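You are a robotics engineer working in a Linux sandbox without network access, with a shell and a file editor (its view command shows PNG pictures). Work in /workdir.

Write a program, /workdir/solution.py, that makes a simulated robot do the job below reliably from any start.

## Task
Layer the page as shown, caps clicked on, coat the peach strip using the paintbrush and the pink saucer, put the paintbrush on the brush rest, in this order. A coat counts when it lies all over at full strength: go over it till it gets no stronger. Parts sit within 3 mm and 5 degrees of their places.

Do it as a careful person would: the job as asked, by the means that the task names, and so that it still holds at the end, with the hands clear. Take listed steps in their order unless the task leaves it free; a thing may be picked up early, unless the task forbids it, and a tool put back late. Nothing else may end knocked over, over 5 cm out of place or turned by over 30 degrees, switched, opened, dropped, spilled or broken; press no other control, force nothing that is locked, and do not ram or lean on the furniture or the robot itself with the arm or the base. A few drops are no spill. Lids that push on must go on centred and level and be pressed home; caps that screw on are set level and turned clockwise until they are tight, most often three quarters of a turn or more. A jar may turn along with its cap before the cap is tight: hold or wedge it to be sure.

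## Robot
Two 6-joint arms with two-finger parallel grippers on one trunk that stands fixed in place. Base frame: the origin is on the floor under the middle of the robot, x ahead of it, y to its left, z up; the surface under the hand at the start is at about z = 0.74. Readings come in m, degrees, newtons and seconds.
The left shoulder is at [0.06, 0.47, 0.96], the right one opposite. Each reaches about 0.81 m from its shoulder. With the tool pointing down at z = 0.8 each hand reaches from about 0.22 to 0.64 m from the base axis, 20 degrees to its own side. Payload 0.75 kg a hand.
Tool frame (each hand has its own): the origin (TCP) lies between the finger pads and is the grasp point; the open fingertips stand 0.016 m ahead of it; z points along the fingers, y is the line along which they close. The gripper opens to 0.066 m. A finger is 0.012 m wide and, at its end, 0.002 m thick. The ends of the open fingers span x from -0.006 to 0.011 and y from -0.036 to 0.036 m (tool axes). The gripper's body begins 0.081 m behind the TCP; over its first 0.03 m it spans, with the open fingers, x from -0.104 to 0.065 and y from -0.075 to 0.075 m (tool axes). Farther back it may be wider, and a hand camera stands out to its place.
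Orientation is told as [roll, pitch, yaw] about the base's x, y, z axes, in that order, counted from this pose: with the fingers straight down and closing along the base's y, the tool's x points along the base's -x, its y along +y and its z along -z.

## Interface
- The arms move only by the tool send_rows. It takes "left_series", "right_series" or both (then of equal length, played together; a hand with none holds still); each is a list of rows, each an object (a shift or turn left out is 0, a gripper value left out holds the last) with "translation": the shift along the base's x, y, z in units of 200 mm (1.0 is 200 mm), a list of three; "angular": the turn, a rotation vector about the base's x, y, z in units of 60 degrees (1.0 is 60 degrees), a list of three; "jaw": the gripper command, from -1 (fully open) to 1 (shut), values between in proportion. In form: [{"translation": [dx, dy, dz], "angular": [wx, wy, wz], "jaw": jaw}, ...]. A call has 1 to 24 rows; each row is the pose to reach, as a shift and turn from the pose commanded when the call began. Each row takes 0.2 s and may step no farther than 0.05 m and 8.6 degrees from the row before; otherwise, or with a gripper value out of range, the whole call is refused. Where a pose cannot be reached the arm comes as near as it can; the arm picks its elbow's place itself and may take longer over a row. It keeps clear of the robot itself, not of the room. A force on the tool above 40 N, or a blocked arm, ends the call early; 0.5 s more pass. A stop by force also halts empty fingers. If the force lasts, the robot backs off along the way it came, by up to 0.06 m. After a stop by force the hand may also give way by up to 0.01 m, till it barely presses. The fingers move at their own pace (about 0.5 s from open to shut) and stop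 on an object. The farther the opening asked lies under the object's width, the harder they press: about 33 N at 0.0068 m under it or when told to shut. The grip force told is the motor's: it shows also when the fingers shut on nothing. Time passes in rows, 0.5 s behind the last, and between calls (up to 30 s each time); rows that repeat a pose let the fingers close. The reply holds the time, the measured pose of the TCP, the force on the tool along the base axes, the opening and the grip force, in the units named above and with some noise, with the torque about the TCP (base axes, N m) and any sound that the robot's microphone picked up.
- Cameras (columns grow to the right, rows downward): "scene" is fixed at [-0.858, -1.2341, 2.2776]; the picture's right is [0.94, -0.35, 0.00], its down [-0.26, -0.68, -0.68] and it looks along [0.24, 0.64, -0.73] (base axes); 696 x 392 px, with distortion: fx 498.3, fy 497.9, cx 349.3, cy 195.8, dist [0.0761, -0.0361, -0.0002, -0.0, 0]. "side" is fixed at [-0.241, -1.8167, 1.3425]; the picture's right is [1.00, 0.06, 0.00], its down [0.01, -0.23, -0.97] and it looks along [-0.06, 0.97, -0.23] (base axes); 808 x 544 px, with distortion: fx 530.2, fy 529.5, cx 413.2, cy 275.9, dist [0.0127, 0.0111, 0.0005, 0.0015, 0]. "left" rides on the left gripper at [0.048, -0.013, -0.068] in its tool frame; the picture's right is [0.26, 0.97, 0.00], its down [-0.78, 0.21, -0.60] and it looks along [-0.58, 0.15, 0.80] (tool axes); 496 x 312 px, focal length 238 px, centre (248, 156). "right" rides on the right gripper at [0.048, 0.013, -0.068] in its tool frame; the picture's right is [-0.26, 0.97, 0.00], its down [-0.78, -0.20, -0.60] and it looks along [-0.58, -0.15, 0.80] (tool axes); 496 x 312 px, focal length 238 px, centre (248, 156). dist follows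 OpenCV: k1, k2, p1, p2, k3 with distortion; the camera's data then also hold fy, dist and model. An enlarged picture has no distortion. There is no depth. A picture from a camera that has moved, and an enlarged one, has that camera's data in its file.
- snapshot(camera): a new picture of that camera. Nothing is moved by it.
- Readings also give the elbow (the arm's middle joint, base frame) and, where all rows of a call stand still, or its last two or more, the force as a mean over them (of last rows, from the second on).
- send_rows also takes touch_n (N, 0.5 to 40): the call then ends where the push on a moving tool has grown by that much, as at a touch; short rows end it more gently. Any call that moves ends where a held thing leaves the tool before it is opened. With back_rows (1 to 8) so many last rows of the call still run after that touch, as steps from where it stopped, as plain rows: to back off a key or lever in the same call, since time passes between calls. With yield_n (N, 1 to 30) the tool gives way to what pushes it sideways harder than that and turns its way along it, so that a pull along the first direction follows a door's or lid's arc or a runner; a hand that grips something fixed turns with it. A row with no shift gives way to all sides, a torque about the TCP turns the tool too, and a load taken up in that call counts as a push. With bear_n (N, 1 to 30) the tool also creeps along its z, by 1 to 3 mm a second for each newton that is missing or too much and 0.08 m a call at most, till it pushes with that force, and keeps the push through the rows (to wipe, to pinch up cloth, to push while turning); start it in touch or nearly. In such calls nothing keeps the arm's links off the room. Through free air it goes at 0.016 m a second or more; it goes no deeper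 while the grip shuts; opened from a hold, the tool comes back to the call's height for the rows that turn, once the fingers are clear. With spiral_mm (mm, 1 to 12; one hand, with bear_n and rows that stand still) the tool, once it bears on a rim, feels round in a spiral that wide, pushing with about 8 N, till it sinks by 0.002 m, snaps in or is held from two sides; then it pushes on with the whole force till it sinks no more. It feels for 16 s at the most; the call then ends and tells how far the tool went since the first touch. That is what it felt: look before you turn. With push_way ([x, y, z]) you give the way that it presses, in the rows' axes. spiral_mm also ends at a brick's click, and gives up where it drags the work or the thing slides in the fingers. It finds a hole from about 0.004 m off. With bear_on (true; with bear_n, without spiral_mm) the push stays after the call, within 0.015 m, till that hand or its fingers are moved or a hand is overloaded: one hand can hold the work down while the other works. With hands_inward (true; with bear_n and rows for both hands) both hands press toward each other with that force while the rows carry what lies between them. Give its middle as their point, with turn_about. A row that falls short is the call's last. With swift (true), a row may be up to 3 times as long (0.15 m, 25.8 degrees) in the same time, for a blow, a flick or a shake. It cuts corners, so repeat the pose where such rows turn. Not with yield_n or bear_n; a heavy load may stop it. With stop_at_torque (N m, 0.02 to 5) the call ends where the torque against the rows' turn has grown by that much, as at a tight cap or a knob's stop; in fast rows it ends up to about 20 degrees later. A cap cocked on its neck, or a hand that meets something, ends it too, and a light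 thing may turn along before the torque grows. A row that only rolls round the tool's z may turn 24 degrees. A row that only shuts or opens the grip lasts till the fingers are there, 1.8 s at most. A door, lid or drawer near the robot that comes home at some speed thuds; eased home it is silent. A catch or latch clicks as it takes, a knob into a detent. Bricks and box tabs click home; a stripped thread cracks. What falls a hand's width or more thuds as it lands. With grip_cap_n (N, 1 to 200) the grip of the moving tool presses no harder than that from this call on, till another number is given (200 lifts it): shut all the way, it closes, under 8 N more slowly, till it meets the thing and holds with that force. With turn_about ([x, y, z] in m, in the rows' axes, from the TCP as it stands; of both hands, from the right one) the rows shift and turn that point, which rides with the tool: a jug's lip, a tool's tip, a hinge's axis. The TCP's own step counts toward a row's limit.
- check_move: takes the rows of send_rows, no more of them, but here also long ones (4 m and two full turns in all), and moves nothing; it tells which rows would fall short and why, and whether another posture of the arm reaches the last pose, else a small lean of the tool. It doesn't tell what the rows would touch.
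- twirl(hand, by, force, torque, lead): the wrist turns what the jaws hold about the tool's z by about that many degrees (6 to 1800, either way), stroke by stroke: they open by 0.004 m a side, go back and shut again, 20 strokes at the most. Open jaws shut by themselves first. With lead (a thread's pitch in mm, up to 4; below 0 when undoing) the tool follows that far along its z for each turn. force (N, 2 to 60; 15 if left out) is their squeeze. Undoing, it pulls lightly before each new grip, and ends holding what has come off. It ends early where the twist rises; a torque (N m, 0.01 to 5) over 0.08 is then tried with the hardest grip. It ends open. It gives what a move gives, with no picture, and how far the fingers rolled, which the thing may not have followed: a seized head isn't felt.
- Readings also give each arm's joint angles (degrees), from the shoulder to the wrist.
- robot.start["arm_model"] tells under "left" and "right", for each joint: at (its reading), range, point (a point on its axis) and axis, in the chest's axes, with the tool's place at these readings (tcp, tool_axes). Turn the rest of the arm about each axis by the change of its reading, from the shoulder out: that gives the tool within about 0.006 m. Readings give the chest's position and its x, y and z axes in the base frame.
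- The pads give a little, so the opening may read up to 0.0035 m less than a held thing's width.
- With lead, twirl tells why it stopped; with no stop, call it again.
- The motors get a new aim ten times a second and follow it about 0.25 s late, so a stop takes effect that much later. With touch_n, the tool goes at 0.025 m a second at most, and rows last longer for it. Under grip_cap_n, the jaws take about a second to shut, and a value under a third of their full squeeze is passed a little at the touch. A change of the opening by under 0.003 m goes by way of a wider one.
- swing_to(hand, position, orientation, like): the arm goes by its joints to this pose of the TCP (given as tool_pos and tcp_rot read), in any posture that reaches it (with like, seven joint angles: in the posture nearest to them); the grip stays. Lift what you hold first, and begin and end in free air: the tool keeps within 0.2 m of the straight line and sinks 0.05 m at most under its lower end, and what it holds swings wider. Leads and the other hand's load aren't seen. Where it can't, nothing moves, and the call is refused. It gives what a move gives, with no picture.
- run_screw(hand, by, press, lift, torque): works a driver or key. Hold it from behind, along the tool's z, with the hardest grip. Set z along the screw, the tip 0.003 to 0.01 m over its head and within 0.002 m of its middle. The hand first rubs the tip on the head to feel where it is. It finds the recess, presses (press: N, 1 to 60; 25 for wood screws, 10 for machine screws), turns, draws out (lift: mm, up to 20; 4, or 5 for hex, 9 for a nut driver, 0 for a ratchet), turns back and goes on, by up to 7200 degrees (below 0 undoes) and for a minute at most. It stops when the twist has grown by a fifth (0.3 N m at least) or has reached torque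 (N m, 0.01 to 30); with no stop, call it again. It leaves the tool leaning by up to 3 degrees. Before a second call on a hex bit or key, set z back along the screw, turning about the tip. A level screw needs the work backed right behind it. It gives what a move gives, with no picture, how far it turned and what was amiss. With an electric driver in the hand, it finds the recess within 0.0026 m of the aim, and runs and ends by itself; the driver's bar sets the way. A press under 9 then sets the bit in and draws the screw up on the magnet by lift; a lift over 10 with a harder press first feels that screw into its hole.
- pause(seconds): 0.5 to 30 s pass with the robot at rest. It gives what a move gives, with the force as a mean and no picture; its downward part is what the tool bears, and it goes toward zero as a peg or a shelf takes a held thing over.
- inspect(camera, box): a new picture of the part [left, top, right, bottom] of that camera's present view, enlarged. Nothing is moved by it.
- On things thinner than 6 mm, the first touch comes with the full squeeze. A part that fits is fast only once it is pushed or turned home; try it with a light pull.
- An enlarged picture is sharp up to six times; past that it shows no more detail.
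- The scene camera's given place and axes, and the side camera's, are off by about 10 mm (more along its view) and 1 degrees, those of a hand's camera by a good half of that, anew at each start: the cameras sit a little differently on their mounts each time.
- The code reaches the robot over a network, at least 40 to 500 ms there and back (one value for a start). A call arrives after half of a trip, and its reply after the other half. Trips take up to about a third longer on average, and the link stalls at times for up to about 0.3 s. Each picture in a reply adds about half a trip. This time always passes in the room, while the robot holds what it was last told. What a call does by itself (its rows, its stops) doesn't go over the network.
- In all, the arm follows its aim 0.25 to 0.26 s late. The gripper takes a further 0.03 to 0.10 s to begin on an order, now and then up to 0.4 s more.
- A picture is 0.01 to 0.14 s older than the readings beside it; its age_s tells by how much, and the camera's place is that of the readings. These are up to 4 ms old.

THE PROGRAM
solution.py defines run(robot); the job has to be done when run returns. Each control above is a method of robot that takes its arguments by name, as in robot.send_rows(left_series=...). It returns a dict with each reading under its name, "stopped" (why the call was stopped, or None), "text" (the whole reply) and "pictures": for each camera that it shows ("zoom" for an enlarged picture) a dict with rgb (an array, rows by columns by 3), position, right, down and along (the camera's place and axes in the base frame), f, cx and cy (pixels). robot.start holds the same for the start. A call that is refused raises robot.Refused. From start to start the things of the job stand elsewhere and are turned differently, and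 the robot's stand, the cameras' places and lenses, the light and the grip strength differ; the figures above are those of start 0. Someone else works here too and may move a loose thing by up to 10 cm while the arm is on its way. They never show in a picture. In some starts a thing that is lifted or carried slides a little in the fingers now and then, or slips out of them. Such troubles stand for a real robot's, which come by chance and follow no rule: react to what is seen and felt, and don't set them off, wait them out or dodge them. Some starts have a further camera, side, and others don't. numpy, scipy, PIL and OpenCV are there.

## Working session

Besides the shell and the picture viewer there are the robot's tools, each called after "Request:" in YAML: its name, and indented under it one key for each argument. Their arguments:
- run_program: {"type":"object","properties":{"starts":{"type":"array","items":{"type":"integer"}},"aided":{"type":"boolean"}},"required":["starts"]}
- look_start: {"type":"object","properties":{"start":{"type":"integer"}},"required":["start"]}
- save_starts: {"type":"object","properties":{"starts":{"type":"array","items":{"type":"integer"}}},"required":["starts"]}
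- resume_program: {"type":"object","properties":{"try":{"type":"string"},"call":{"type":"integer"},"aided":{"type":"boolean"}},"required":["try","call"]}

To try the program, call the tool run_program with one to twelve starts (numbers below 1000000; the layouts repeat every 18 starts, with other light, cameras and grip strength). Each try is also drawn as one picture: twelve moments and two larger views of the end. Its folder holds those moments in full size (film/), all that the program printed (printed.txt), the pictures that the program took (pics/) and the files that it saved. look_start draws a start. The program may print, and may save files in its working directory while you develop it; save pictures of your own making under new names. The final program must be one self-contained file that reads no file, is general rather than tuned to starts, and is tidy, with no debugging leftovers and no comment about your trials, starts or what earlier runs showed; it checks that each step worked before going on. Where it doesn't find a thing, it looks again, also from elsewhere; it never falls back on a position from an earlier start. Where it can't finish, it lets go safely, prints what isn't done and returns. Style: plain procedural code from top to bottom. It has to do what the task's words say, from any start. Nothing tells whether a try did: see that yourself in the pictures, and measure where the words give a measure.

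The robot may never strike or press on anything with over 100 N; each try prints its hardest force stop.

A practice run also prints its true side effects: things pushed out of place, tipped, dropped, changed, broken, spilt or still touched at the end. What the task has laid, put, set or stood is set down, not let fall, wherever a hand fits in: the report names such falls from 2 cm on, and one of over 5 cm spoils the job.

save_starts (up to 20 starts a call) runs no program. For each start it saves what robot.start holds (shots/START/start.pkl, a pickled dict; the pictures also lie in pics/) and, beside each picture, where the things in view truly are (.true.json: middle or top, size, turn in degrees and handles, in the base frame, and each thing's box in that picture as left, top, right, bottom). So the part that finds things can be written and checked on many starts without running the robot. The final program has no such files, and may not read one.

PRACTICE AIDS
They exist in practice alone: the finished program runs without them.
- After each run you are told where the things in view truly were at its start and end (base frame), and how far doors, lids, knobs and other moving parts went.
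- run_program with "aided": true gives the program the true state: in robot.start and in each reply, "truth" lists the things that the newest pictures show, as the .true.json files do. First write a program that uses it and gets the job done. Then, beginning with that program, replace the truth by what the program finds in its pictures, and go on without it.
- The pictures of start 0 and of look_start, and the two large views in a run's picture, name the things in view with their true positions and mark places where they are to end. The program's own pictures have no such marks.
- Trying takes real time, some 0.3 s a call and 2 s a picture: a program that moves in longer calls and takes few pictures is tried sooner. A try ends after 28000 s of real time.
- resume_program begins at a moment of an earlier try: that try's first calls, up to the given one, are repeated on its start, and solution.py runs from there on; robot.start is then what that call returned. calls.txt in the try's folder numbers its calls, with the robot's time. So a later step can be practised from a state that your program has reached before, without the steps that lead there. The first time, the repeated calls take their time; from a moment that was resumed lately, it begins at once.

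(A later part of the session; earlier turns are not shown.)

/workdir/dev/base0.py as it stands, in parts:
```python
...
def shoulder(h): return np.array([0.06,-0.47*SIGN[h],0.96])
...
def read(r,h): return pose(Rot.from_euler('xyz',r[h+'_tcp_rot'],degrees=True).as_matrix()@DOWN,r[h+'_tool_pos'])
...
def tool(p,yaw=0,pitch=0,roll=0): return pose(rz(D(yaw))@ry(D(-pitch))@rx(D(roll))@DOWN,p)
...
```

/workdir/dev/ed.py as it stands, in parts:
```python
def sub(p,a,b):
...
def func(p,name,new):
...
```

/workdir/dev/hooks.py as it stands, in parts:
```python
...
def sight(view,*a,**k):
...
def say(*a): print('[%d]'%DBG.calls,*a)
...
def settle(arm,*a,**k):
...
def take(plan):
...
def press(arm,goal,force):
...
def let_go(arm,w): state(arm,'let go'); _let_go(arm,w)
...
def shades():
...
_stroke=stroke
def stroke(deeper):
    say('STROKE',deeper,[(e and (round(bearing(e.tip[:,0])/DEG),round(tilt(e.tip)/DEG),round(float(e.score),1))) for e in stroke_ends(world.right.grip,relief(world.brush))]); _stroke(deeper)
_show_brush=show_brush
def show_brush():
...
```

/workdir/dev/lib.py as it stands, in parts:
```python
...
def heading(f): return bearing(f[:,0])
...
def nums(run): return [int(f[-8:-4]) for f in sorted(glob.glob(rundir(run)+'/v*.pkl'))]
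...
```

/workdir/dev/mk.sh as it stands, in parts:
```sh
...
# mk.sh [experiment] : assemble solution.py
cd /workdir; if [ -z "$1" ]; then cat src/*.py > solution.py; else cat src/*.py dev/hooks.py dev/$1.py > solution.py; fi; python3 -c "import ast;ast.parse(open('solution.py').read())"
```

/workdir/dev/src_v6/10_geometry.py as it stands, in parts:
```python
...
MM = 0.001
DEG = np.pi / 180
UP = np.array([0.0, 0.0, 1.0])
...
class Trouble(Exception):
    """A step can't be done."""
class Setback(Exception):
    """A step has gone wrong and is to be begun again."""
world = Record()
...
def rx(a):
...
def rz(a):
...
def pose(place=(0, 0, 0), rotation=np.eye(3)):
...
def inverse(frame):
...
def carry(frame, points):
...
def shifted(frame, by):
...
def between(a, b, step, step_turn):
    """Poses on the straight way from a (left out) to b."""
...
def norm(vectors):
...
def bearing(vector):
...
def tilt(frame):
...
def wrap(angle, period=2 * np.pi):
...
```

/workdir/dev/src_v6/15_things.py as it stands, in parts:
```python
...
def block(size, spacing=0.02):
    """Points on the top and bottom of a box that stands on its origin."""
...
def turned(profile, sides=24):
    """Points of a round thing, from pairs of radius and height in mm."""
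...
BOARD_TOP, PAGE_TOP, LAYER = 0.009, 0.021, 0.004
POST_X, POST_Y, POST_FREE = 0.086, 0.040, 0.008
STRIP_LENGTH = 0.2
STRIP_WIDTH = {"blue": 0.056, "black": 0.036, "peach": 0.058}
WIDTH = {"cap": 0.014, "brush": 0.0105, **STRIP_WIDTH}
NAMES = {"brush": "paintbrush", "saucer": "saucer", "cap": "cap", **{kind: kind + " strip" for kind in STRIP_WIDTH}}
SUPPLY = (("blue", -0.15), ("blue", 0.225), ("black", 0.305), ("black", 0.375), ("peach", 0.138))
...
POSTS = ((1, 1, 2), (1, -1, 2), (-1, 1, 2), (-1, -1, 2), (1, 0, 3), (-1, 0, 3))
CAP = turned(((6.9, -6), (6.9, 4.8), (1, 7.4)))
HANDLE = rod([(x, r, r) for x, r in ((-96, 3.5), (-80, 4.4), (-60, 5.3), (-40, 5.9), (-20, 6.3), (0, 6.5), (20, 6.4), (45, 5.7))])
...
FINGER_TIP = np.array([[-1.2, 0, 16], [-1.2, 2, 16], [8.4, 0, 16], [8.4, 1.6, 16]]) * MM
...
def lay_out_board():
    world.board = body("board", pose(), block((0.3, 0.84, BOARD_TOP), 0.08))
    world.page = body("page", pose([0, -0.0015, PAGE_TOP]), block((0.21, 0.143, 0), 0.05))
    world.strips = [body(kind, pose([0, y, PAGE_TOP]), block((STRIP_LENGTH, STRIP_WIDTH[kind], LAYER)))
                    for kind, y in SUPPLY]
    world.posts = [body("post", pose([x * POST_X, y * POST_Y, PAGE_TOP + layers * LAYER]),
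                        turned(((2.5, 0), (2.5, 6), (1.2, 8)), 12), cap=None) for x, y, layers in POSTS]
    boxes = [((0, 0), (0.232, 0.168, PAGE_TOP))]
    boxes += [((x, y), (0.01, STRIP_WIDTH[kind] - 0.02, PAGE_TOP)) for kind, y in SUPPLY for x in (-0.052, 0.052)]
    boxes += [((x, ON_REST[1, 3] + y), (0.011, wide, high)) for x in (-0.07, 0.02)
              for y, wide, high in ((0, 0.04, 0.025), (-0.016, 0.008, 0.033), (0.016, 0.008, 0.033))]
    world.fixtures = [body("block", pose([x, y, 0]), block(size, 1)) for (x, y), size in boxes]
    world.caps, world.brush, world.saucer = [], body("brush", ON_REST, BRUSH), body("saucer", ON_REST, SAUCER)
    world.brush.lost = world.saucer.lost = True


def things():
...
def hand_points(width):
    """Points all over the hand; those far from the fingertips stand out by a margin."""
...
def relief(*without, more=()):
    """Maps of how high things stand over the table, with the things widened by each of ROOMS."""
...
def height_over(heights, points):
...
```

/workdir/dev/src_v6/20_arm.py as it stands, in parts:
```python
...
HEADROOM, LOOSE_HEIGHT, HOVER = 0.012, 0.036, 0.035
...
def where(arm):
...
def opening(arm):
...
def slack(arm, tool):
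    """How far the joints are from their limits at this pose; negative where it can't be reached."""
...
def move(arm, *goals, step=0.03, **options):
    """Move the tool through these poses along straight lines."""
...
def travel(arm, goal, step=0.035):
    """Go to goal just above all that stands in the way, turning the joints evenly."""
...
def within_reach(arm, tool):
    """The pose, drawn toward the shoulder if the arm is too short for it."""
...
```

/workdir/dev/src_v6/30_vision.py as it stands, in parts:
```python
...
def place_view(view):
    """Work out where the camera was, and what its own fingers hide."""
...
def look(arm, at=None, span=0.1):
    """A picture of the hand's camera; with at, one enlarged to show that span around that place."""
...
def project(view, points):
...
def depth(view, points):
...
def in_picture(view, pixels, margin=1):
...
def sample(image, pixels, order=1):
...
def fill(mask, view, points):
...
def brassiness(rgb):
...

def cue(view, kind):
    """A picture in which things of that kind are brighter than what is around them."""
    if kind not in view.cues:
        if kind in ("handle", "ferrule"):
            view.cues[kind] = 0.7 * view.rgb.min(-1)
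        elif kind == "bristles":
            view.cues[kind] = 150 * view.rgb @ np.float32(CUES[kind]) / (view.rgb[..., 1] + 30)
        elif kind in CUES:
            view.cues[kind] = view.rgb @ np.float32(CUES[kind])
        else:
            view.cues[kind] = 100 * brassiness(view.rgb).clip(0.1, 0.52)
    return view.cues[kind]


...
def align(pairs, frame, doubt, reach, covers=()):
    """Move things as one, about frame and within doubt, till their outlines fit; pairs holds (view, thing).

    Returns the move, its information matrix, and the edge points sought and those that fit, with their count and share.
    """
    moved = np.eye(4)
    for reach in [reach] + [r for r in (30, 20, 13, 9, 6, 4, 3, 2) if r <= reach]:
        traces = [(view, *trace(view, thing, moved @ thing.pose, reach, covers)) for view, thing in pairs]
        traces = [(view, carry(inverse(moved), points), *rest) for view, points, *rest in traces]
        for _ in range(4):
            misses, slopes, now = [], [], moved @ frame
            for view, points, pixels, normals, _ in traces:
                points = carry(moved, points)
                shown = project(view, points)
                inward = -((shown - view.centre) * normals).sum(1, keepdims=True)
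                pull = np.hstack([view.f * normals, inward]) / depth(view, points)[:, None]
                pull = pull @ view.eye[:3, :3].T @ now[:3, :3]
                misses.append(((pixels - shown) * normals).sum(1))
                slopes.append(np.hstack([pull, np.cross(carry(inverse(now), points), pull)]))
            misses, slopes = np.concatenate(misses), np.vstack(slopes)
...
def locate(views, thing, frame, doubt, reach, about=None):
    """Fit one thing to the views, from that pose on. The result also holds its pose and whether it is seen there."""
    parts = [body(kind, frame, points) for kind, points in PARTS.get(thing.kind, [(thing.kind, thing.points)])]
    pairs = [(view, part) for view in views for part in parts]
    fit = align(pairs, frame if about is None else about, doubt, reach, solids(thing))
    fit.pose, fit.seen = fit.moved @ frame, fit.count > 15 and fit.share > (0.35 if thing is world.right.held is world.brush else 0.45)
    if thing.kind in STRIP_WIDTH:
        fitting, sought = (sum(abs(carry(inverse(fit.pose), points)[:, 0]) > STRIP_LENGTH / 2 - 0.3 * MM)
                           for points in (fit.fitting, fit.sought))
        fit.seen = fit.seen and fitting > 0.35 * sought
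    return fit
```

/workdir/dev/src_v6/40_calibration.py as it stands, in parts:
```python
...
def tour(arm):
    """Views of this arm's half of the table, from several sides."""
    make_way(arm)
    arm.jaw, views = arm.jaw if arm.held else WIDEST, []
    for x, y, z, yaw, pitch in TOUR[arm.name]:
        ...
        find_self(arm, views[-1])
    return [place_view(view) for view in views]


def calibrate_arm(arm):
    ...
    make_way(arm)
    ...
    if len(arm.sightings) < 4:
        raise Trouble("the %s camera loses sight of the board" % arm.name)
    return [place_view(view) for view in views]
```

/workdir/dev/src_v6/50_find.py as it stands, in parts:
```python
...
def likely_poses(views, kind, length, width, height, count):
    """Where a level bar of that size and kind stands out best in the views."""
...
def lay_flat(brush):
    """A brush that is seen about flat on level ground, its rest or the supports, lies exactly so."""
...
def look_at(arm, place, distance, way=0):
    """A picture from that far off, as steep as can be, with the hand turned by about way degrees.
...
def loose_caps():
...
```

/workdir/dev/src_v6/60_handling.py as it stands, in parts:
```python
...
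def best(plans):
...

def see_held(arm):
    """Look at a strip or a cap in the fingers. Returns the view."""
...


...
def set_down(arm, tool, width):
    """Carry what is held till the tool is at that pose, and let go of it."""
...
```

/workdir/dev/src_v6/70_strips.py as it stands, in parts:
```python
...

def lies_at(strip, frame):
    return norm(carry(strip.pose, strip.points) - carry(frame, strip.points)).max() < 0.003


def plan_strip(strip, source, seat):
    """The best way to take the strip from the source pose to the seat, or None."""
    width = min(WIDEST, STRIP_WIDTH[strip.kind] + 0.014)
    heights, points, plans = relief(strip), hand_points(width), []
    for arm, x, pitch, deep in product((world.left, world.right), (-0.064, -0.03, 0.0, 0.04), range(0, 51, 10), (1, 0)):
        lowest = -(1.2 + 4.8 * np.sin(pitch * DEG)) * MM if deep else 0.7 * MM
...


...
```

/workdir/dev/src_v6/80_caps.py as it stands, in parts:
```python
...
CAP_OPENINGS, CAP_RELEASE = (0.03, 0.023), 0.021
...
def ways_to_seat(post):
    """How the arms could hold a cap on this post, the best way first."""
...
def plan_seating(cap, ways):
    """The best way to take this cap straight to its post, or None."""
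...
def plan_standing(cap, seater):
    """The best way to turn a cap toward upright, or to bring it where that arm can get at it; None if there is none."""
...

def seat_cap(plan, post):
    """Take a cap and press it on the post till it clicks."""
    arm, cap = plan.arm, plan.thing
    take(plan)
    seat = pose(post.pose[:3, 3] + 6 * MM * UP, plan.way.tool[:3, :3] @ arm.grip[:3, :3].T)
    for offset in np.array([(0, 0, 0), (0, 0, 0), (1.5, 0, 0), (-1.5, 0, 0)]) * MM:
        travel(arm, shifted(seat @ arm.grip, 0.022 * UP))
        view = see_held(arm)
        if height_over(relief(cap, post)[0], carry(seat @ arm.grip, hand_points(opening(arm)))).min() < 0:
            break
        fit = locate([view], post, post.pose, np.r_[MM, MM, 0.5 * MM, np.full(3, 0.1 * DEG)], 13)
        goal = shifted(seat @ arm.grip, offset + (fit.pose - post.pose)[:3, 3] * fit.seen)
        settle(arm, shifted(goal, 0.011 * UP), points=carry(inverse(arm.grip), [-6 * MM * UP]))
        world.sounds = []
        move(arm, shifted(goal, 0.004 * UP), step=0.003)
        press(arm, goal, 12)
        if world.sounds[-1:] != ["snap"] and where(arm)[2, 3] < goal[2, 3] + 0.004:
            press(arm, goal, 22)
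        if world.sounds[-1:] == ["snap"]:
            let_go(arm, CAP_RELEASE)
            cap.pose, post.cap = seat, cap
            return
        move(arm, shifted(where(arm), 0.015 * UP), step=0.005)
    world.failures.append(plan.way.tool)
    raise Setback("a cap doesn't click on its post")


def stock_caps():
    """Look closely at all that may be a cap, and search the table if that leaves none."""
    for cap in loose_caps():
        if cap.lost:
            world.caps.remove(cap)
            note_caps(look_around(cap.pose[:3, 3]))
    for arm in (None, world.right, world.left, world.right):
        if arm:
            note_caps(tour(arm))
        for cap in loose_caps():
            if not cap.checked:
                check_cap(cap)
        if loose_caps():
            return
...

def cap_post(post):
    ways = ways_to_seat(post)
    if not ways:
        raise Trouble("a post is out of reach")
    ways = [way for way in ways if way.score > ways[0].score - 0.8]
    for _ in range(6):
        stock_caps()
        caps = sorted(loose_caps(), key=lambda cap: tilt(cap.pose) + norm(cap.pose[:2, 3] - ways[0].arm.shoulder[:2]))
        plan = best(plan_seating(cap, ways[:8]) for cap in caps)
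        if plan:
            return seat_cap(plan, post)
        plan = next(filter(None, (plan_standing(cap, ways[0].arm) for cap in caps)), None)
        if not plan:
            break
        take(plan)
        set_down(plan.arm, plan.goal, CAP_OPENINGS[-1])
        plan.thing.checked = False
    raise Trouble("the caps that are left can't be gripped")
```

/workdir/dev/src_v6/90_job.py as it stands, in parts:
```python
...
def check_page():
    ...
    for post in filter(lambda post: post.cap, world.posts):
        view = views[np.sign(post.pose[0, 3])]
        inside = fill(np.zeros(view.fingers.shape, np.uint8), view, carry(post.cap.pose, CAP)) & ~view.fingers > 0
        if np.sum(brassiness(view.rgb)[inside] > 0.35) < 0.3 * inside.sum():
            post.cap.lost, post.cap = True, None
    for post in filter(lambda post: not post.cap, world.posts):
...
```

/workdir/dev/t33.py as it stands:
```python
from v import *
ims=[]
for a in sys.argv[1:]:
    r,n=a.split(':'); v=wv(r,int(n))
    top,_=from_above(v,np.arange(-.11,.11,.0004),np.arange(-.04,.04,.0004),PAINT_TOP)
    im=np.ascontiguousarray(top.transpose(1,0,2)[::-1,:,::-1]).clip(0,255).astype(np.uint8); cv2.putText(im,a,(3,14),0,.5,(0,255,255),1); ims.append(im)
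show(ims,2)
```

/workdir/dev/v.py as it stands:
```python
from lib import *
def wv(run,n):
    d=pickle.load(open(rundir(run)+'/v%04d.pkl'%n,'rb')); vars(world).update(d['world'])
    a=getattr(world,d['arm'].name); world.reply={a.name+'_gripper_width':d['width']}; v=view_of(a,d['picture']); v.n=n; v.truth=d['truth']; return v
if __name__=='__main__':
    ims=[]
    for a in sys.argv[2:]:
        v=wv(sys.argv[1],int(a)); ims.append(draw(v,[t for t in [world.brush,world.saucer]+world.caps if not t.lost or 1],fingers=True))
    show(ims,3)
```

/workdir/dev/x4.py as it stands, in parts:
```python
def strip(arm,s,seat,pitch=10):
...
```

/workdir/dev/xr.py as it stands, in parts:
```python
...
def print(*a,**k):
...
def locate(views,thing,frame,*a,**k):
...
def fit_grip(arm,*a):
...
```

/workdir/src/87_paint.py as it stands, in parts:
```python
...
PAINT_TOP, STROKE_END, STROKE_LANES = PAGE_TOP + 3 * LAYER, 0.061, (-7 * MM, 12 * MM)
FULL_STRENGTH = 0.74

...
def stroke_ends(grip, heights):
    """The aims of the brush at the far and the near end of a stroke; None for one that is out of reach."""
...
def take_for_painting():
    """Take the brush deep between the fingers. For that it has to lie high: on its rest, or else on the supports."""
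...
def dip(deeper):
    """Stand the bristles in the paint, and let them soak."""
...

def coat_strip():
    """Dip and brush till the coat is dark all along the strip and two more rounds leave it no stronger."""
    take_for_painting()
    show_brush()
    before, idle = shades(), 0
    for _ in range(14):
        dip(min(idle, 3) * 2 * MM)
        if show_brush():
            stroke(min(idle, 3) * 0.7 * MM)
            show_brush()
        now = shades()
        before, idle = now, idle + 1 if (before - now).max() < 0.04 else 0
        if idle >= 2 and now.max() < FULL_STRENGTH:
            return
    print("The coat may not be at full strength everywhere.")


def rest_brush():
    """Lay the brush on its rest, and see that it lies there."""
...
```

View /workdir/view/a.png

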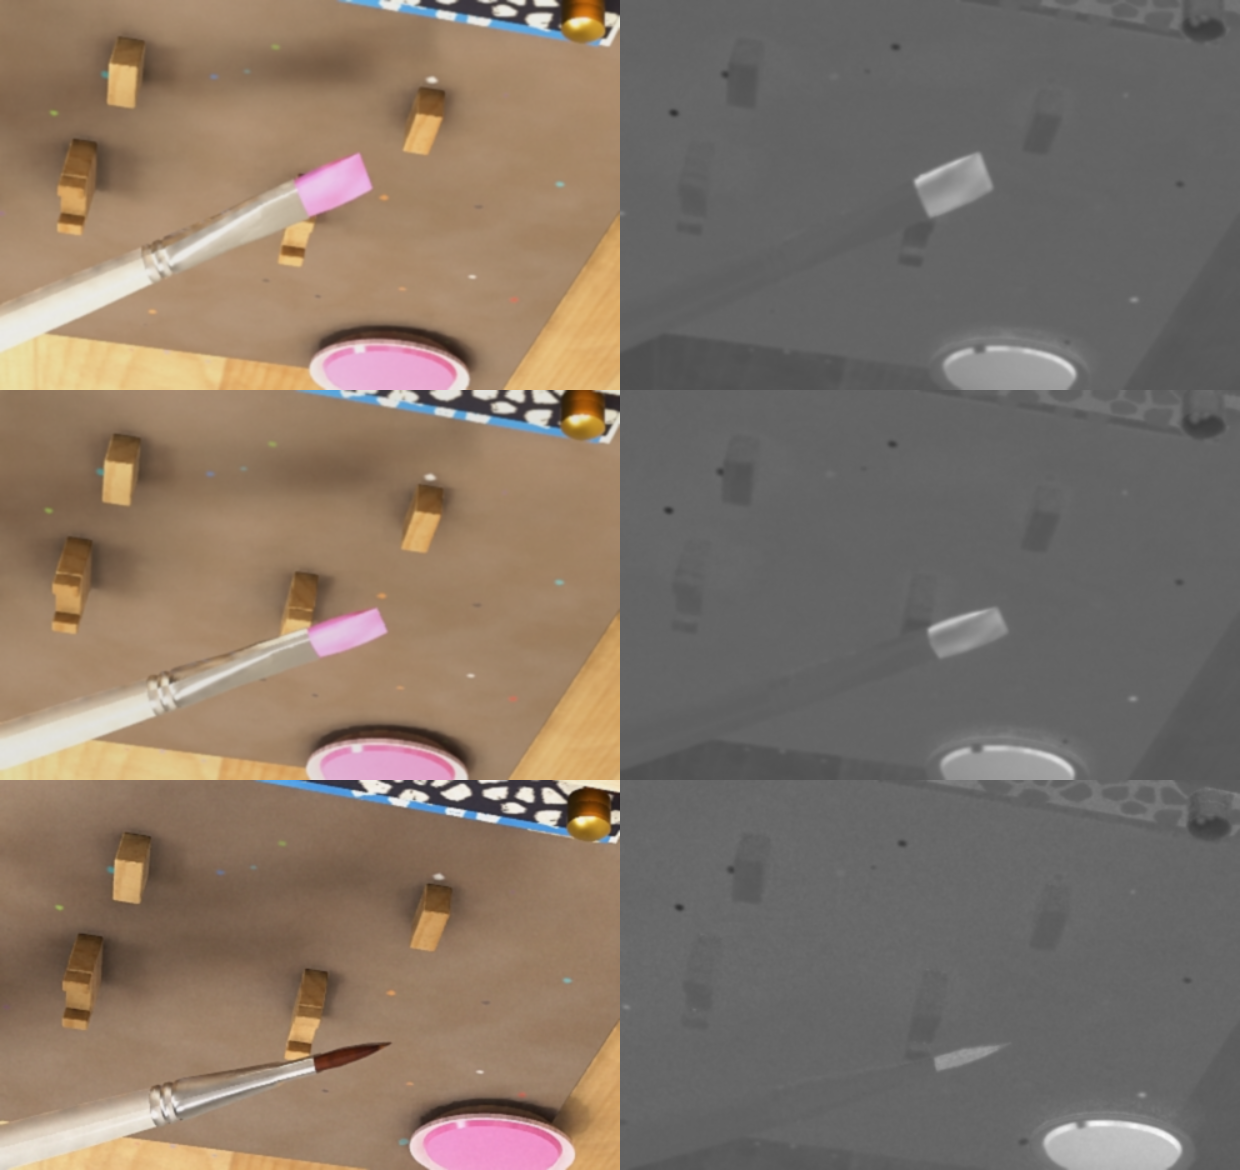

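Request:
resume_program:
  try: "059_start13"
  call: 657
  aided: true

```text
start 13: the program ran to its end; ended at 1841 s after 225 calls; force stops 0; side effects: none; picture: runs/065_start13/film.png
truly, at the start (base frame, m): blue strip middle [0.54, 0.375, 0.763], turned -90.0 degrees; blue strip middle [0.54, 0.0, 0.763], turned -90.0 degrees; black strip middle [0.54, 0.455, 0.763], turned -90.0 degrees; black strip middle [0.54, 0.525, 0.763], turned -90.0 degrees; peach strip middle [0.54, 0.288, 0.763], turned -90.0 degrees; post cap middle [0.364, 0.009, 0.746], turned 94.0 degrees; post cap middle [0.425, -0.262, 0.755], turned 142.0 degrees; post cap middle [0.362, 0.115, 0.746], turned -33.0 degrees; post cap middle [0.431, -0.106, 0.755], turned 98.0 degrees; post cap middle [0.561, -0.125, 0.755], turned -168.0 degrees; paintbrush middle [0.482, -0.06, 0.768], turned -38.0 degrees; pink saucer middle [0.573, -0.202, 0.755], turned -112.0 degrees; brush rest top [0.515, -0.085, 0.765], turned 90.0 degrees; paintbrush bristles middle [0.564, -0.125, 0.764], turned to -0.3 degrees (shut -45.0, open 45.0); journal with brass posts middle [0.54, 0.15, 0.765], turned -90.0 degrees
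truly, at the end (base frame, m): blue strip middle [0.537, 0.191, 0.763], turned -90.0 degrees; blue strip middle [0.536, 0.11, 0.763], turned -90.0 degrees; black strip middle [0.537, 0.19, 0.767], turned -90.0 degrees; black strip middle [0.537, 0.11, 0.767], turned -90.0 degrees; peach strip middle [0.537, 0.15, 0.771], turned -90.0 degrees; post cap middle [0.623, 0.15, 0.78], turned 73.0 degrees; post cap middle [0.623, 0.19, 0.776], turned 98.0 degrees; post cap middle [0.451, 0.19, 0.776], turned 168.0 degrees; post cap middle [0.451, 0.11, 0.776], turned 6.0 degrees; post cap middle [0.451, 0.15, 0.78], turned 142.0 degrees; post cap middle [0.623, 0.11, 0.776], turned -162.0 degrees; paintbrush middle [0.515, -0.085, 0.77], turned -1.0 degrees; pink saucer middle [0.57, -0.202, 0.755], turned -112.0 degrees; brush rest top [0.513, -0.085, 0.765], turned 90.0 degrees; journal with brass posts middle [0.537, 0.15, 0.765], turned -90.0 degrees
truly, parts that move: paintbrush bristles turns from -45 (shut) to 45 (open) degrees: -0.3 at the start, -13.8 to 0.1 on the way, 0.1 at the end
from 059_start13 657 12
```

```bash
cd /workdir; grep -v "sight\|settle\|loc dip\|T shown" runs/065_start13/log.txt | cut -c1-150; cd dev; L=$(grep shades ../runs/065_start13/log.txt | tail -1 | sed 's/\[\([0-9]*\).*/\1/'); python3 t33.py 064:347 064:389 064:410 064:473 065:$L
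```

```text
[657] STEP coat_strip [] t=1222
[657] TAKE right brush [   1 -495    7] tilt 1 yaw -14 pitch 48 w 0.03 score 4.12
[660]   loc see_before_g brush [ 2.  -0.6  0.3  0.  -0.1 -0.5] 58 0.66 True
[665]   held 0.0069 [ 0.3  0.1 -2.   0.4 -0.1  0.3]
[669] SHOWN loaded False grip [-85   0   9] pitch 47.8 roll 0 w 0.0069
[671]   shades 105/102 108/103 113/104 105/105 104/100 102/100
[682] SHOWN loaded True grip [-85   0   9] pitch 49.4 roll 0 w 0.0067
[683] STROKE 0.0 [(50, 25, 1.5), (70, 35, 2.0)]
[692] SHOWN loaded True grip [-85   0  10] pitch 46.6 roll 0 w 0.0066
[694]   shades 94/93 65/58 93/83 102/99 102/98 96/96
[705] SHOWN loaded True grip [-85   0   9] pitch 46.8 roll 0 w 0.0065
[706] STROKE 0.0 [(50, 21, 1.4), (60, 35, 1.9)]
[715] SHOWN loaded True grip [-84   5   9] pitch 41.9 roll -30 w 0.0066
[717]   shades 94/93 65/59 93/83 101/98 101/96 97/94
[728] SHOWN loaded True grip [-84   5   9] pitch 42.3 roll -30 w 0.0066
[729] STROKE 0.0007 [(50, 21, 1.4), (70, 35, 2.0)]
[738] SHOWN loaded True grip [-84   5   9] pitch 40.5 roll -30 w 0.0066
[740]   shades 68/63 63/56 91/82 100/97 94/88 65/61
[750] SHOWN loaded True grip [-84   5  10] pitch 40.3 roll -30 w 0.0066
[751] STROKE 0.0 [(60, 21, 1.4), (70, 35, 2.0)]
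[760] SHOWN loaded True grip [-84   6  10] pitch 37.8 roll -30 w 0.0066
[762]   shades 67/63 63/56 90/80 97/93 91/85 65/61
[772] SHOWN loaded True grip [-84   6  10] pitch 37.8 roll -30 w 0.0066
[773] STROKE 0.0007 [(60, 21, 1.3), (70, 35, 1.9)]
[782] SHOWN loaded True grip [-83   6  10] pitch 34.8 roll -30 w 0.0066
[784]   shades 67/63 62/56 88/56 93/55 89/56 65/61
[794] SHOWN loaded True grip [-84   5   9] pitch 35.8 roll -30 w 0.0066
[795] STROKE 0.0 [(70, 21, 1.2), (80, 35, 1.9)]
[804] SHOWN loaded True grip [-83   6  10] pitch 32.7 roll -30 w 0.0066
[806]   shades 67/63 63/56 88/56 75/55 62/56 65/61
[816] SHOWN loaded True grip [-84   6  10] pitch 36.5 roll -30 w 0.0065
[817] STROKE 0.0 [(60, 21, 1.3), (80, 35, 1.9)]
[826] SHOWN loaded True grip [-84   6  11] pitch 34.0 roll -30 w 0.0065
[828]   shades 68/63 63/56 64/56 58/55 62/56 65/61
[838] SHOWN loaded True grip [-84   6  10] pitch 34.0 roll -30 w 0.0065
[839] STROKE 0.0 [(70, 21, 1.2), (70, 30, 1.8)]
[848] SHOWN loaded True grip [-84   6  10] pitch 33.0 roll -30 w 0.0065
[850]   shades 67/62 62/56 64/55 57/55 61/55 64/61
[861] SHOWN loaded True grip [-84   6  10] pitch 32.9 roll -30 w 0.0065
[862] STROKE 0.0007 [(70, 21, 1.1), (70, 30, 1.8)]
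[871] SHOWN loaded True grip [-83   6  11] pitch 31.8 roll -30 w 0.0065
[873]   shades 67/62 62/56 64/56 57/55 61/55 64/61
CKPT  873
[873] STEP rest_brush [] t=1813
  [876] let go [-107.7 -227.5   43.2] F [-1.3, -2.2, 1.2] None w 0.0065 33.4
[881]   loc see_brush brush [-0.7 -0.9  0.1  1.1 -0.8 -0.2] 114 0.90 True
CKPT  881
[881] STEP withdraw [] t=1835
CKPT  882
```

View /workdir/view/a.png

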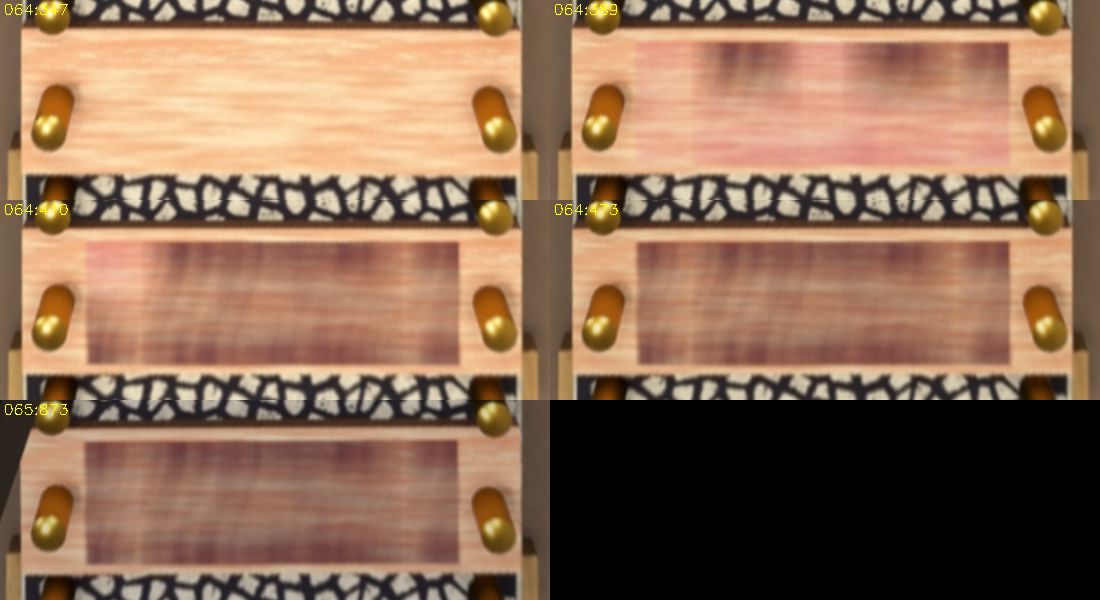

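```bash
cd /workdir/dev; cat > e71.py <<'E'
from ed import *
sub('87','''FULL_STRENGTH = 0.74''','''PATCHES, FULL_STRENGTH = np.linspace(-0.0625, 0.0625, 6), 0.74''')
func('87','stroke','''
def stroke(patches, deeper):
    """Brush up one side of the strip and down the other, over these patches, several times."""
    arm = world.right
    far, near = stroke_ends(arm.grip, relief(world.brush))
    if not (far and near):
        raise Setback("the paintbrush has shifted in the fingers")
    middle = [tip for tip in [near.tip] + between(near.tip, far.tip, 0.012, 5 * DEG)
              if patches[0] - 0.018 < tip[0, 3] < patches[-1] + 0.018]
    tips = [shifted(tip, [0, lane, -deeper]) for lane, way in zip(STROKE_LANES, (-1, 1)) for tip in middle[::way]]
    tips = tips * max(3, 48 // len(tips)) + tips[:1]
    travel(arm, shifted(tips[0] @ far.hold, 0.02 * UP))
    move(arm, tips[0] @ far.hold, step=0.005)
    move(arm, *[within_reach(arm, tip @ far.hold) for tip in tips], step=0.016)
    move(arm, shifted(where(arm), HOVER * UP), step=0.012)
''')
func('87','coat_strip','''
def coat_strip():
    """Dip and brush till the coat is dark all along the strip and two more rounds over all of it leave it no stronger."""
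    take_for_painting()
    show_brush()
    before, idle = shades(), 0
    for _ in range(20):
        dip(min(idle, 3) * 2 * MM)
        pale = before.max(1) > FULL_STRENGTH
        if show_brush():
            stroke(PATCHES[pale] if pale.any() else PATCHES, min(idle, 4) * MM)
            show_brush()
        now = shades()
        before, idle = now, idle + 1 if (before - now).max() < 0.04 else 0
        if idle >= 2 and now.max() < FULL_STRENGTH:
            return
    print("The coat may not be at full strength everywhere.")
''')
E
python3 e71.py; python3 - <<'E'
s=open('hooks.py').read()
s=s.replace("def stroke(deeper):\n    say('STROKE',deeper,","def stroke(patches,deeper):\n    say('STROKE',patches[[0,-1]],deeper,").replace("_stroke(deeper)","_stroke(patches,deeper)")
open('hooks.py','w').write(s)
E
cat > t46.py <<'E'
from v import *
import re
def face(v,frame,w):
    pts=carry(frame,np.array([(x,y,LAYER) for x in np.arange(-.075,.0751,.002) for y in np.arange(-w/2+.003,w/2-.003,.002)]))
    px=project(v,pts); ok=in_picture(v,px)&~sample(v.fingers,px,0)&(depth(v,pts)>.02)
    return np.array([sample(v.rgb[...,c],px[ok]) for c in range(3)]).T
for k in (1,2,3,4,5,8,10,13,14):
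    r='059_start%d'%k
    for arm in ('right','left'):
        ns=[n for n in nums(r) if n<48]; vs=[]
        for n in ns:
            v=wv(r,n)
            if v.arm.name==arm and len(v.arm.sightings)>2: vs.append((n,v))
        line='%d %s'%(k,arm[0])
        for name,fr,w in (('blue',pose([0,.225 if arm=='left' else -.15,PAGE_TOP]),.056),('black',pose([0,.305,PAGE_TOP]),.036),('peach',pose([0,.138,PAGE_TOP]),.058),('page',pose([0,0,PAGE_TOP-LAYER]),.05),('board',pose([0,-.095,.005]),.015)):
            c,v=max(((face(v,fr,w),v) for n,v in vs),key=lambda p:len(p[0]))
            if len(c)<50: continue
            white=np.percentile(v.rgb[...,1],98); R,G,B=c.T
            line+=' | %s g%s r/b%s'%(name,(np.percentile(G/white,[20,80])*100).round().astype(int),(np.percentile(R/(B+1),[20,80])*100).round().astype(int))
        print(line)
E
python3 t46.py
```

```text
1 r | blue g[60 86] r/b[44 79] | black g[48 63] r/b[113 116] | peach g[81 86] r/b[145 155] | page g[91 99] r/b[109 113] | board g[43 45] r/b[143 148]
1 l | blue g[57 84] r/b[44 80] | black g[24 79] r/b[113 120] | peach g[71 82] r/b[159 181] | page g[ 93 100] r/b[115 119] | board g[38 41] r/b[152 157]
2 r | blue g[58 90] r/b[47 93] | black g[38 58] r/b[125 130] | peach g[80 85] r/b[163 175] | page g[90 99] r/b[122 128] | board g[42 45] r/b[160 164]
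2 l | blue g[57 85] r/b[42 77] | black g[23 78] r/b[108 116] | peach g[71 83] r/b[156 176] | page g[ 94 100] r/b[112 115] | board g[40 42] r/b[144 149]
3 r | blue g[58 80] r/b[50 77] | black g[47 63] r/b[117 120] | peach g[82 87] r/b[157 166] | page g[89 99] r/b[114 118] | board g[42 43] r/b[147 149]
3 l | blue g[55 84] r/b[39 77] | black g[19 80] r/b[103 114] | peach g[68 82] r/b[152 174] | page g[ 97 100] r/b[106 110] | board g[42 44] r/b[145 149]
4 r | blue g[57 83] r/b[47 83] | black g[44 61] r/b[120 124] | peach g[79 84] r/b[164 175] | page g[91 99] r/b[118 121] | board g[38 43] r/b[152 155]
4 l | blue g[54 82] r/b[39 73] | black g[19 75] r/b[103 113] | peach g[74 82] r/b[152 168] | page g[ 96 100] r/b[108 111] | board g[41 42] r/b[140 144]
5 r | blue g[59 83] r/b[44 74] | peach g[79 83] r/b[151 159] | page g[ 92 100] r/b[107 111] | board g[31 38] r/b[138 145]
5 l | blue g[63 96] r/b[33 83] | peach g[82 97] r/b[120 144] | page g[ 99 100] r/b[96 97] | board g[42 45] r/b[125 129]
8 r | blue g[63 85] r/b[52 78] | black g[45 61] r/b[116 119] | peach g[83 87] r/b[143 152] | page g[ 94 100] r/b[109 115] | board g[41 44] r/b[151 155]
8 l | blue g[54 84] r/b[38 85] | peach g[71 83] r/b[160 182] | page g[95 99] r/b[116 119] | board g[37 41] r/b[152 158]
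10 r | blue g[56 82] r/b[38 70] | peach g[80 85] r/b[135 144] | page g[90 99] r/b[ 98 101] | board g[43 47] r/b[126 130]
10 l | blue g[51 84] r/b[32 77] | black g[18 65] r/b[ 88 108] | peach g[69 83] r/b[147 166] | page g[95 99] r/b[106 108] | board g[38 41] r/b[136 140]
13 r | blue g[76 93] r/b[54 74] | black g[36 52] r/b[106 109] | peach g[77 81] r/b[146 154] | page g[ 95 100] r/b[104 106] | board g[53 54] r/b[129 132]
13 l | blue g[53 84] r/b[34 78] | black g[20 66] r/b[ 97 111] | peach g[70 83] r/b[150 169] | page g[92 99] r/b[108 110] | board g[38 40] r/b[138 142]
14 r | blue g[62 83] r/b[50 75] | black g[46 59] r/b[116 119] | peach g[80 85] r/b[157 167] | page g[90 99] r/b[113 116] | board g[42 43] r/b[145 147]
14 l | blue g[52 83] r/b[37 84] | peach g[70 84] r/b[149 175] | page g[96 99] r/b[107 112] | board g[42 45] r/b[147 150]
```

```bash
cd /workdir/dev; cat > e72.py <<'E'
from ed import *
sub('15','CAP = turned(((6.9, -6), (6.9, 4.8), (1, 7.4)))','CAP = turned(((6.8, -6), (6.8, 4.5), (6, 5.4), (4, 6.2), (1, 6.6)))')
sub('15','turned(((2.5, 0), (2.5, 6), (1.2, 8)), 12)','turned(((2.5, -4), (2.5, 4.5), (1, 7.6)), 12)')
sub('15','''WIDTH = {"cap"''','''STRIP_WARMTH = {"blue": (-2, -0.15), "black": (-0.25, 0.15), "peach": (0.12, 0.6)}
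WIDTH = {"cap"''')
# vision
sub('30','''def cue(view, kind):''','''def warmth(view, points):
    """How much more red than blue these points look, as far as the view shows them."""
    pixels = project(view, points)
    pixels = pixels[in_picture(view, pixels) & ~sample(view.fingers, pixels, 0) & (depth(view, points) > 0.02)]
    return np.log((sample(view.rgb[..., 0], pixels) + 5) / (sample(view.rgb[..., 2], pixels) + 5))


def cue(view, kind):''')
sub('30','''    if thing.kind in STRIP_WIDTH:
        fitting, sought''','''    if thing.kind in STRIP_WIDTH and thing not in (world.left.held, world.right.held):
        fitting, sought''')
sub('40','''    return [place_view(view) for view in views]
$$''' if 0 else '''        raise Trouble("the %s camera loses sight of the board" % arm.name)
    return [place_view(view) for view in views]''','''        raise Trouble("the %s camera loses sight of the board" % arm.name)
    page = carry(world.page.pose, 0.8 * world.page.points)
    arm.white = np.median(np.concatenate([warmth(place_view(view), page) for view in views]))
    return views''')
func('50','find','''
def has_colour(views, strip, frame):
    """Whether the face of a strip at that pose has the right hue in these views."""
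    face = carry(frame, block((0.15, STRIP_WIDTH[strip.kind] - 0.008, 0), 0.004) + LAYER * UP)
    hues, (low, high) = np.concatenate([warmth(view, face) - view.arm.white for view in views]), STRIP_WARMTH[strip.kind]
    return np.sum((hues > low) & (hues < high)) > 0.65 * len(hues)


def find(thing, views):
    """Seek a strip, the brush or the saucer all over these views."""
    if thing is world.brush:
        frames = [frame @ pose(rotation=rz(way)) for frame in likely_poses(views, "handle", 0.19, 0.012, 0.024, 3) for way in (0, np.pi)]
        doubt = np.r_[12 * MM, 5 * MM, 8 * MM, 5 * DEG, 8 * DEG, 4 * DEG]
    elif thing is world.saucer:
        frames = [shifted(frame, -4 * MM * UP) for frame in likely_poses(views, "paint", 0.056, 0.056, 0.018, 1)]
        doubt = np.r_[8 * MM, 8 * MM, 5 * MM, 8 * DEG, 8 * DEG, 0.1 * DEG]
    else:
        frames = [frame for height in (0.016, 0.034)
                  for frame in likely_poses(views, thing.kind, STRIP_LENGTH, STRIP_WIDTH[thing.kind], height, 5)]
        frames = [pose(frame[:3, 3] - LAYER * UP, rz(wrap(bearing(frame[:, 0]), np.pi))) for frame in frames]
        frames += [pose([0, y, PAGE_TOP]) for y in (-POST_Y, 0, POST_Y, *(y for _, y in SUPPLY))] + [thing.pose]
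        frames = [frame @ pose(rotation=rx(roll * DEG)) for frame in frames for roll in (0, -20, 20) if has_colour(views, thing, frame)]
        doubt = np.r_[8 * MM, 6 * MM, 8 * MM, 10 * DEG, 4 * DEG, 4 * DEG]
    twins = [other for other in things() if other.kind == thing.kind and other is not thing]
    fits = [fit for fit in (locate(views, thing, frame, doubt, 13) for frame in frames)
            if fit.seen and all(norm(twin.pose[:2, 3] - fit.pose[:2, 3]) > 0.025 for twin in twins)
            and (thing not in world.strips or has_colour(views, thing, fit.pose))]
    if fits:
        thing.pose, thing.lost = max(fits, key=lambda fit: fit.count).pose, False
        if thing is world.brush:
            lay_flat(thing)
    return bool(fits)
''')
func('60','see_held','''
def see_held(arm, slides=(0,)):
    """Look at a strip or a cap in the fingers, allowing for these slides along its x. Returns the view."""
    view = look(arm)
    sight(view)
    if arm.held.kind == "cap":
        view = look(arm, arm.held.pose[:3, 3] - 0.015 * UP)
    fit_grip(arm, view, [shifted(arm.grip, [by, 0, 0]) for by in slides], pose(), np.array([3 * MM, 0.6 * MM, 3 * MM, DEG, 4 * DEG, DEG]))
    return view
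''')
sub('70','(-0.064, -0.03, 0.0, 0.04)','(-0.073, -0.03, 0.0, 0.04)')
sub('70','''    for _ in range(4):
        travel(arm, shifted(seat @ arm.grip, (0.05 - seat[2, 3]) * UP))
        see_held(arm)''','''    for attempt in range(4):
        travel(arm, shifted(seat @ arm.grip, (0.05 - seat[2, 3]) * UP))
        see_held(arm, (0, -7 * MM, 7 * MM) if attempt else (0,))''')
func('70','lies_at','''
def lies_at(strip, frame):
    """Whether the strip lies flat at that pose; on posts it can't be off by just a little."""
    gaps = abs(carry(strip.pose, strip.points) - carry(frame, strip.points))
    return (gaps < [0.004, 0.003, 0.003]).all()
''')
func('80','seat_cap','''
def seat_cap(plan, post):
    """Take a cap and press it on the post till it clicks."""
    arm, cap = plan.arm, plan.thing
    take(plan)
    seat = pose(post.pose[:3, 3] + 6 * MM * UP, plan.way.tool[:3, :3] @ arm.grip[:3, :3].T)
    for offset in np.array([(0, 0, 0), (0, 0, 0), (1.5, 0, 0), (-1.5, 0, 0)]) * MM:
        travel(arm, within_reach(arm, shifted(seat @ arm.grip, 0.022 * UP)))
        view = see_held(arm)
        fit = locate([view], post, post.pose, np.r_[MM, MM, 0.5 * MM, np.full(3, 0.1 * DEG)], 13)
        goal = shifted(seat @ arm.grip, offset + (fit.pose - post.pose)[:3, 3] * (fit.share > 0.5))
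        if slack(arm, goal) < -DEG or height_over(relief(cap, post)[0], carry(goal, hand_points(opening(arm)))).min() < 0:
            break
        if settle(arm, shifted(goal, 0.011 * UP), points=carry(inverse(arm.grip), [-6 * MM * UP])) > 2.5 * MM:
            continue
        world.sounds = []
        move(arm, shifted(goal, 0.004 * UP), step=0.003)
        press(arm, goal, 12)
        if world.sounds[-1:] != ["snap"] and where(arm)[2, 3] < goal[2, 3] + 0.004:
            press(arm, goal, 22)
        if world.sounds[-1:] == ["snap"]:
            let_go(arm, CAP_RELEASE)
            cap.pose, post.cap = seat, cap
            return
        move(arm, shifted(where(arm), 0.015 * UP), step=0.005)
    world.failures.append(plan.way.tool)
    raise Setback("a cap doesn't click on its post")


def bears_cap(view, post):
    inside = fill(np.zeros(view.fingers.shape, np.uint8), view, carry(shifted(post.pose, 6 * MM * UP), CAP)) & ~view.fingers > 0
    return np.sum(brassiness(view.rgb)[inside] > 0.35) > 0.5 * inside.sum()


def press_home(post, way):
    """Press on a cap that has been left on its post, with the tips of the shut fingers."""
    arm, corners = way.arm, carry(way.tool, FINGER_TIP[::2])
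    goal = shifted(way.tool, post.pose[:3, 3] + 0.012 * UP - corners[corners[:, 2] < corners[:, 2].min() + MM].mean(0))
    arm.jaw = 0
    travel(arm, shifted(goal, 0.012 * UP))
    settle(arm, shifted(goal, 0.012 * UP), points=FINGER_TIP)
    move(arm, shifted(goal, 0.004 * UP), step=0.003)
    press(arm, goal, 22)
    let_go(arm, 0)
''')
func('80','cap_post','''
def cap_post(post):
    """Put a cap on this post. Where no upright cap is in easy reach, one is first stood up or brought nearer."""
    ways = ways_to_seat(post)
    if not ways:
        raise Trouble("a post is out of reach")
    for cap in loose_caps():
        if cap.lost and norm(cap.pose[:2, 3] - post.pose[:2, 3]) < 0.02 and bears_cap(look_at(ways[0].arm, post.pose[:3, 3], 0.14), post):
            press_home(post, ways[0])
            cap.pose, cap.lost, post.cap = shifted(post.pose, 6 * MM * UP), False, cap
            return
    for margin in (0.5, 0.5, 0.5, 0.9, 0.9, 3, 3):
        stock_caps()
        caps = sorted(loose_caps(), key=lambda cap: tilt(cap.pose) + norm(cap.pose[:2, 3] - ways[0].arm.shoulder[:2]))
        plan = best(plan_seating(cap, [way for way in ways if way.score > ways[0].score - margin][:10]) for cap in caps)
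        if plan:
            return seat_cap(plan, post)
        plan = next(filter(None, (plan_standing(cap, ways[0].arm) for cap in caps)), None)
        if plan:
            take(plan)
            set_down(plan.arm, plan.goal, CAP_OPENINGS[-1])
            plan.thing.checked = False
    raise Trouble("the caps that are left can't be gripped")
''')
sub('90','''        view = views[np.sign(post.pose[0, 3])]
        inside = fill(np.zeros(view.fingers.shape, np.uint8), view, carry(post.cap.pose, CAP)) & ~view.fingers > 0
        if np.sum(brassiness(view.rgb)[inside] > 0.35) < 0.3 * inside.sum():
''','''        if not bears_cap(views[np.sign(post.pose[0, 3])], post):
''')
E
python3 e72.py; cat > t47.py <<'E'
from v import *
import re
# share of brass in the cap outline, capped and bare posts
for k in (1,2,3,4,5,8,10,13,14):
    r='059_start%d'%k; C=[];B=[]
    for n in nums(r)[30::2]:
        v=wv(r,n)
        if v.arm.held or v.f>400 and v.arm.name=='right': continue
        for p in world.posts:
            px=project(v,p.pose[:3,3])
            if not in_picture(v,px,30) or depth(v,p.pose[:3,3])>.3 or depth(v,p.pose[:3,3])<.03: continue
            inside = fill(np.zeros(v.fingers.shape, np.uint8), v, carry(shifted(p.pose, 6 * MM * UP), CAP)) & ~v.fingers > 0
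            if inside.sum()<80: continue
            (C if p.cap else B).append(np.mean(brassiness(v.rgb)[inside]>.35))
    print(k,'capped',np.percentile(C or [0],[0,5,20,50]).round(2),'bare',np.percentile(B or [0],[50,80,95,100]).round(2),len(C),len(B))
E
python3 t47.py; grep -n "slipped" -A12 ../runs/059_start{4,5,8,13,2,14}/log.txt | grep "slipped\|FIND" | cut -c1-150
```

```text
1 capped [0.42 0.44 0.47 0.54] bare [0.17 0.24 0.31 0.34] 2 6
2 capped [0. 0. 0. 0.] bare [0.06 0.11 0.19 0.22] 0 26
3 capped [0.63 0.63 0.63 0.63] bare [0.07 0.15 0.2  0.23] 1 22
4 capped [0. 0. 0. 0.] bare [0.1  0.17 0.28 0.46] 0 21
5 capped [0. 0. 0. 0.] bare [0.01 0.04 0.07 0.14] 0 27
8 capped [0. 0. 0. 0.] bare [0.04 0.11 0.22 0.23] 0 59
10 capped [0.47 0.48 0.49 0.51] bare [0.13 0.15 0.19 0.22] 2 22
13 capped [0. 0. 0. 0.] bare [0.09 0.13 0.17 0.18] 0 25
14 capped [0. 0. 0. 0.] bare [0.03 0.09 0.19 0.22] 0 23
../runs/059_start4/log.txt:45:[114] SETBACK something has slipped from the fingers
../runs/059_start4/log.txt-48-[124] FIND black True [ -39 -219   16] -4 10
../runs/059_start13/log.txt:66:[136] SETBACK something has slipped from the fingers
../runs/059_start13/log.txt-68-[144] FIND peach True [ -2 138  22] 0 1
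../runs/059_start14/log.txt:16:[57] SETBACK something has slipped from the fingers
../runs/059_start14/log.txt-17-[64] FIND blue True [ -3 -78  20] -5 16
```

```bash
cd /workdir/dev; python3 - <<'E'
from ed import *
sub('80','> 0.5 * inside.sum()','> 0.35 * inside.sum()')
E
cat > t48.py <<'E'
from v import *
import re
A=pickle.load(open('truth18.pkl','rb'))
def whites(r):
    W={}
    for n in [n for n in nums(r) if n<48]:
        v=wv(r,n)
        if len(v.arm.sightings)>1: W.setdefault(v.arm.name,[]).append(warmth(v,carry(world.page.pose,.8*world.page.points)))
    return {k:np.median(np.concatenate(x)) for k,x in W.items()}
def test(r,ns,kind):
    W=whites(r); V=[wv(r,n) for n in ns]; J=A[int(r.split('start')[1])%18][1]
    for v in V: v.arm.white=W[v.arm.name]
    s=[s for s in world.strips if s.lost][0]; t0=time.time(); ok=find(s,V)
    print(r,s.kind,ok,(carry(s.pose,[0,0,.002])*1e3).round(),round(heading(s.pose)/DEG),round(tilt(s.pose)/DEG),'%.1fs'%(time.time()-t0),[(((np.array(t['centre'])-J)*1e3).round(),t['yaw'],t['tilt']) for t in V[-1].truth if t['name']==s.kind+' strip'])
if __name__=='__main__':
    for r,n in (('059_start4',124),('059_start13',144),('059_start14',64)):
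        test(r,[m for m in nums(r) if m<=n][-3:],'')
E
python3 t48.py
```

```text
059_start4 black True [28. 10. 49.] 6 29 1.6s [(array([-1.,  9., 35.]), -83.0, 22), (array([  0., 375.,  23.]), -90.0, 0)]
059_start13 peach True [ -2. 138.  24.] 0 2 1.7s [(array([ -2., 138.,  23.]), -90.0, 0)]
059_start14 blue True [ -2. -79.  23.] -5 18 1.7s [(array([  0., 225.,  23.]), -90.0, 0), (array([ -3., -78.,  21.]), -96.0, 16)]
```

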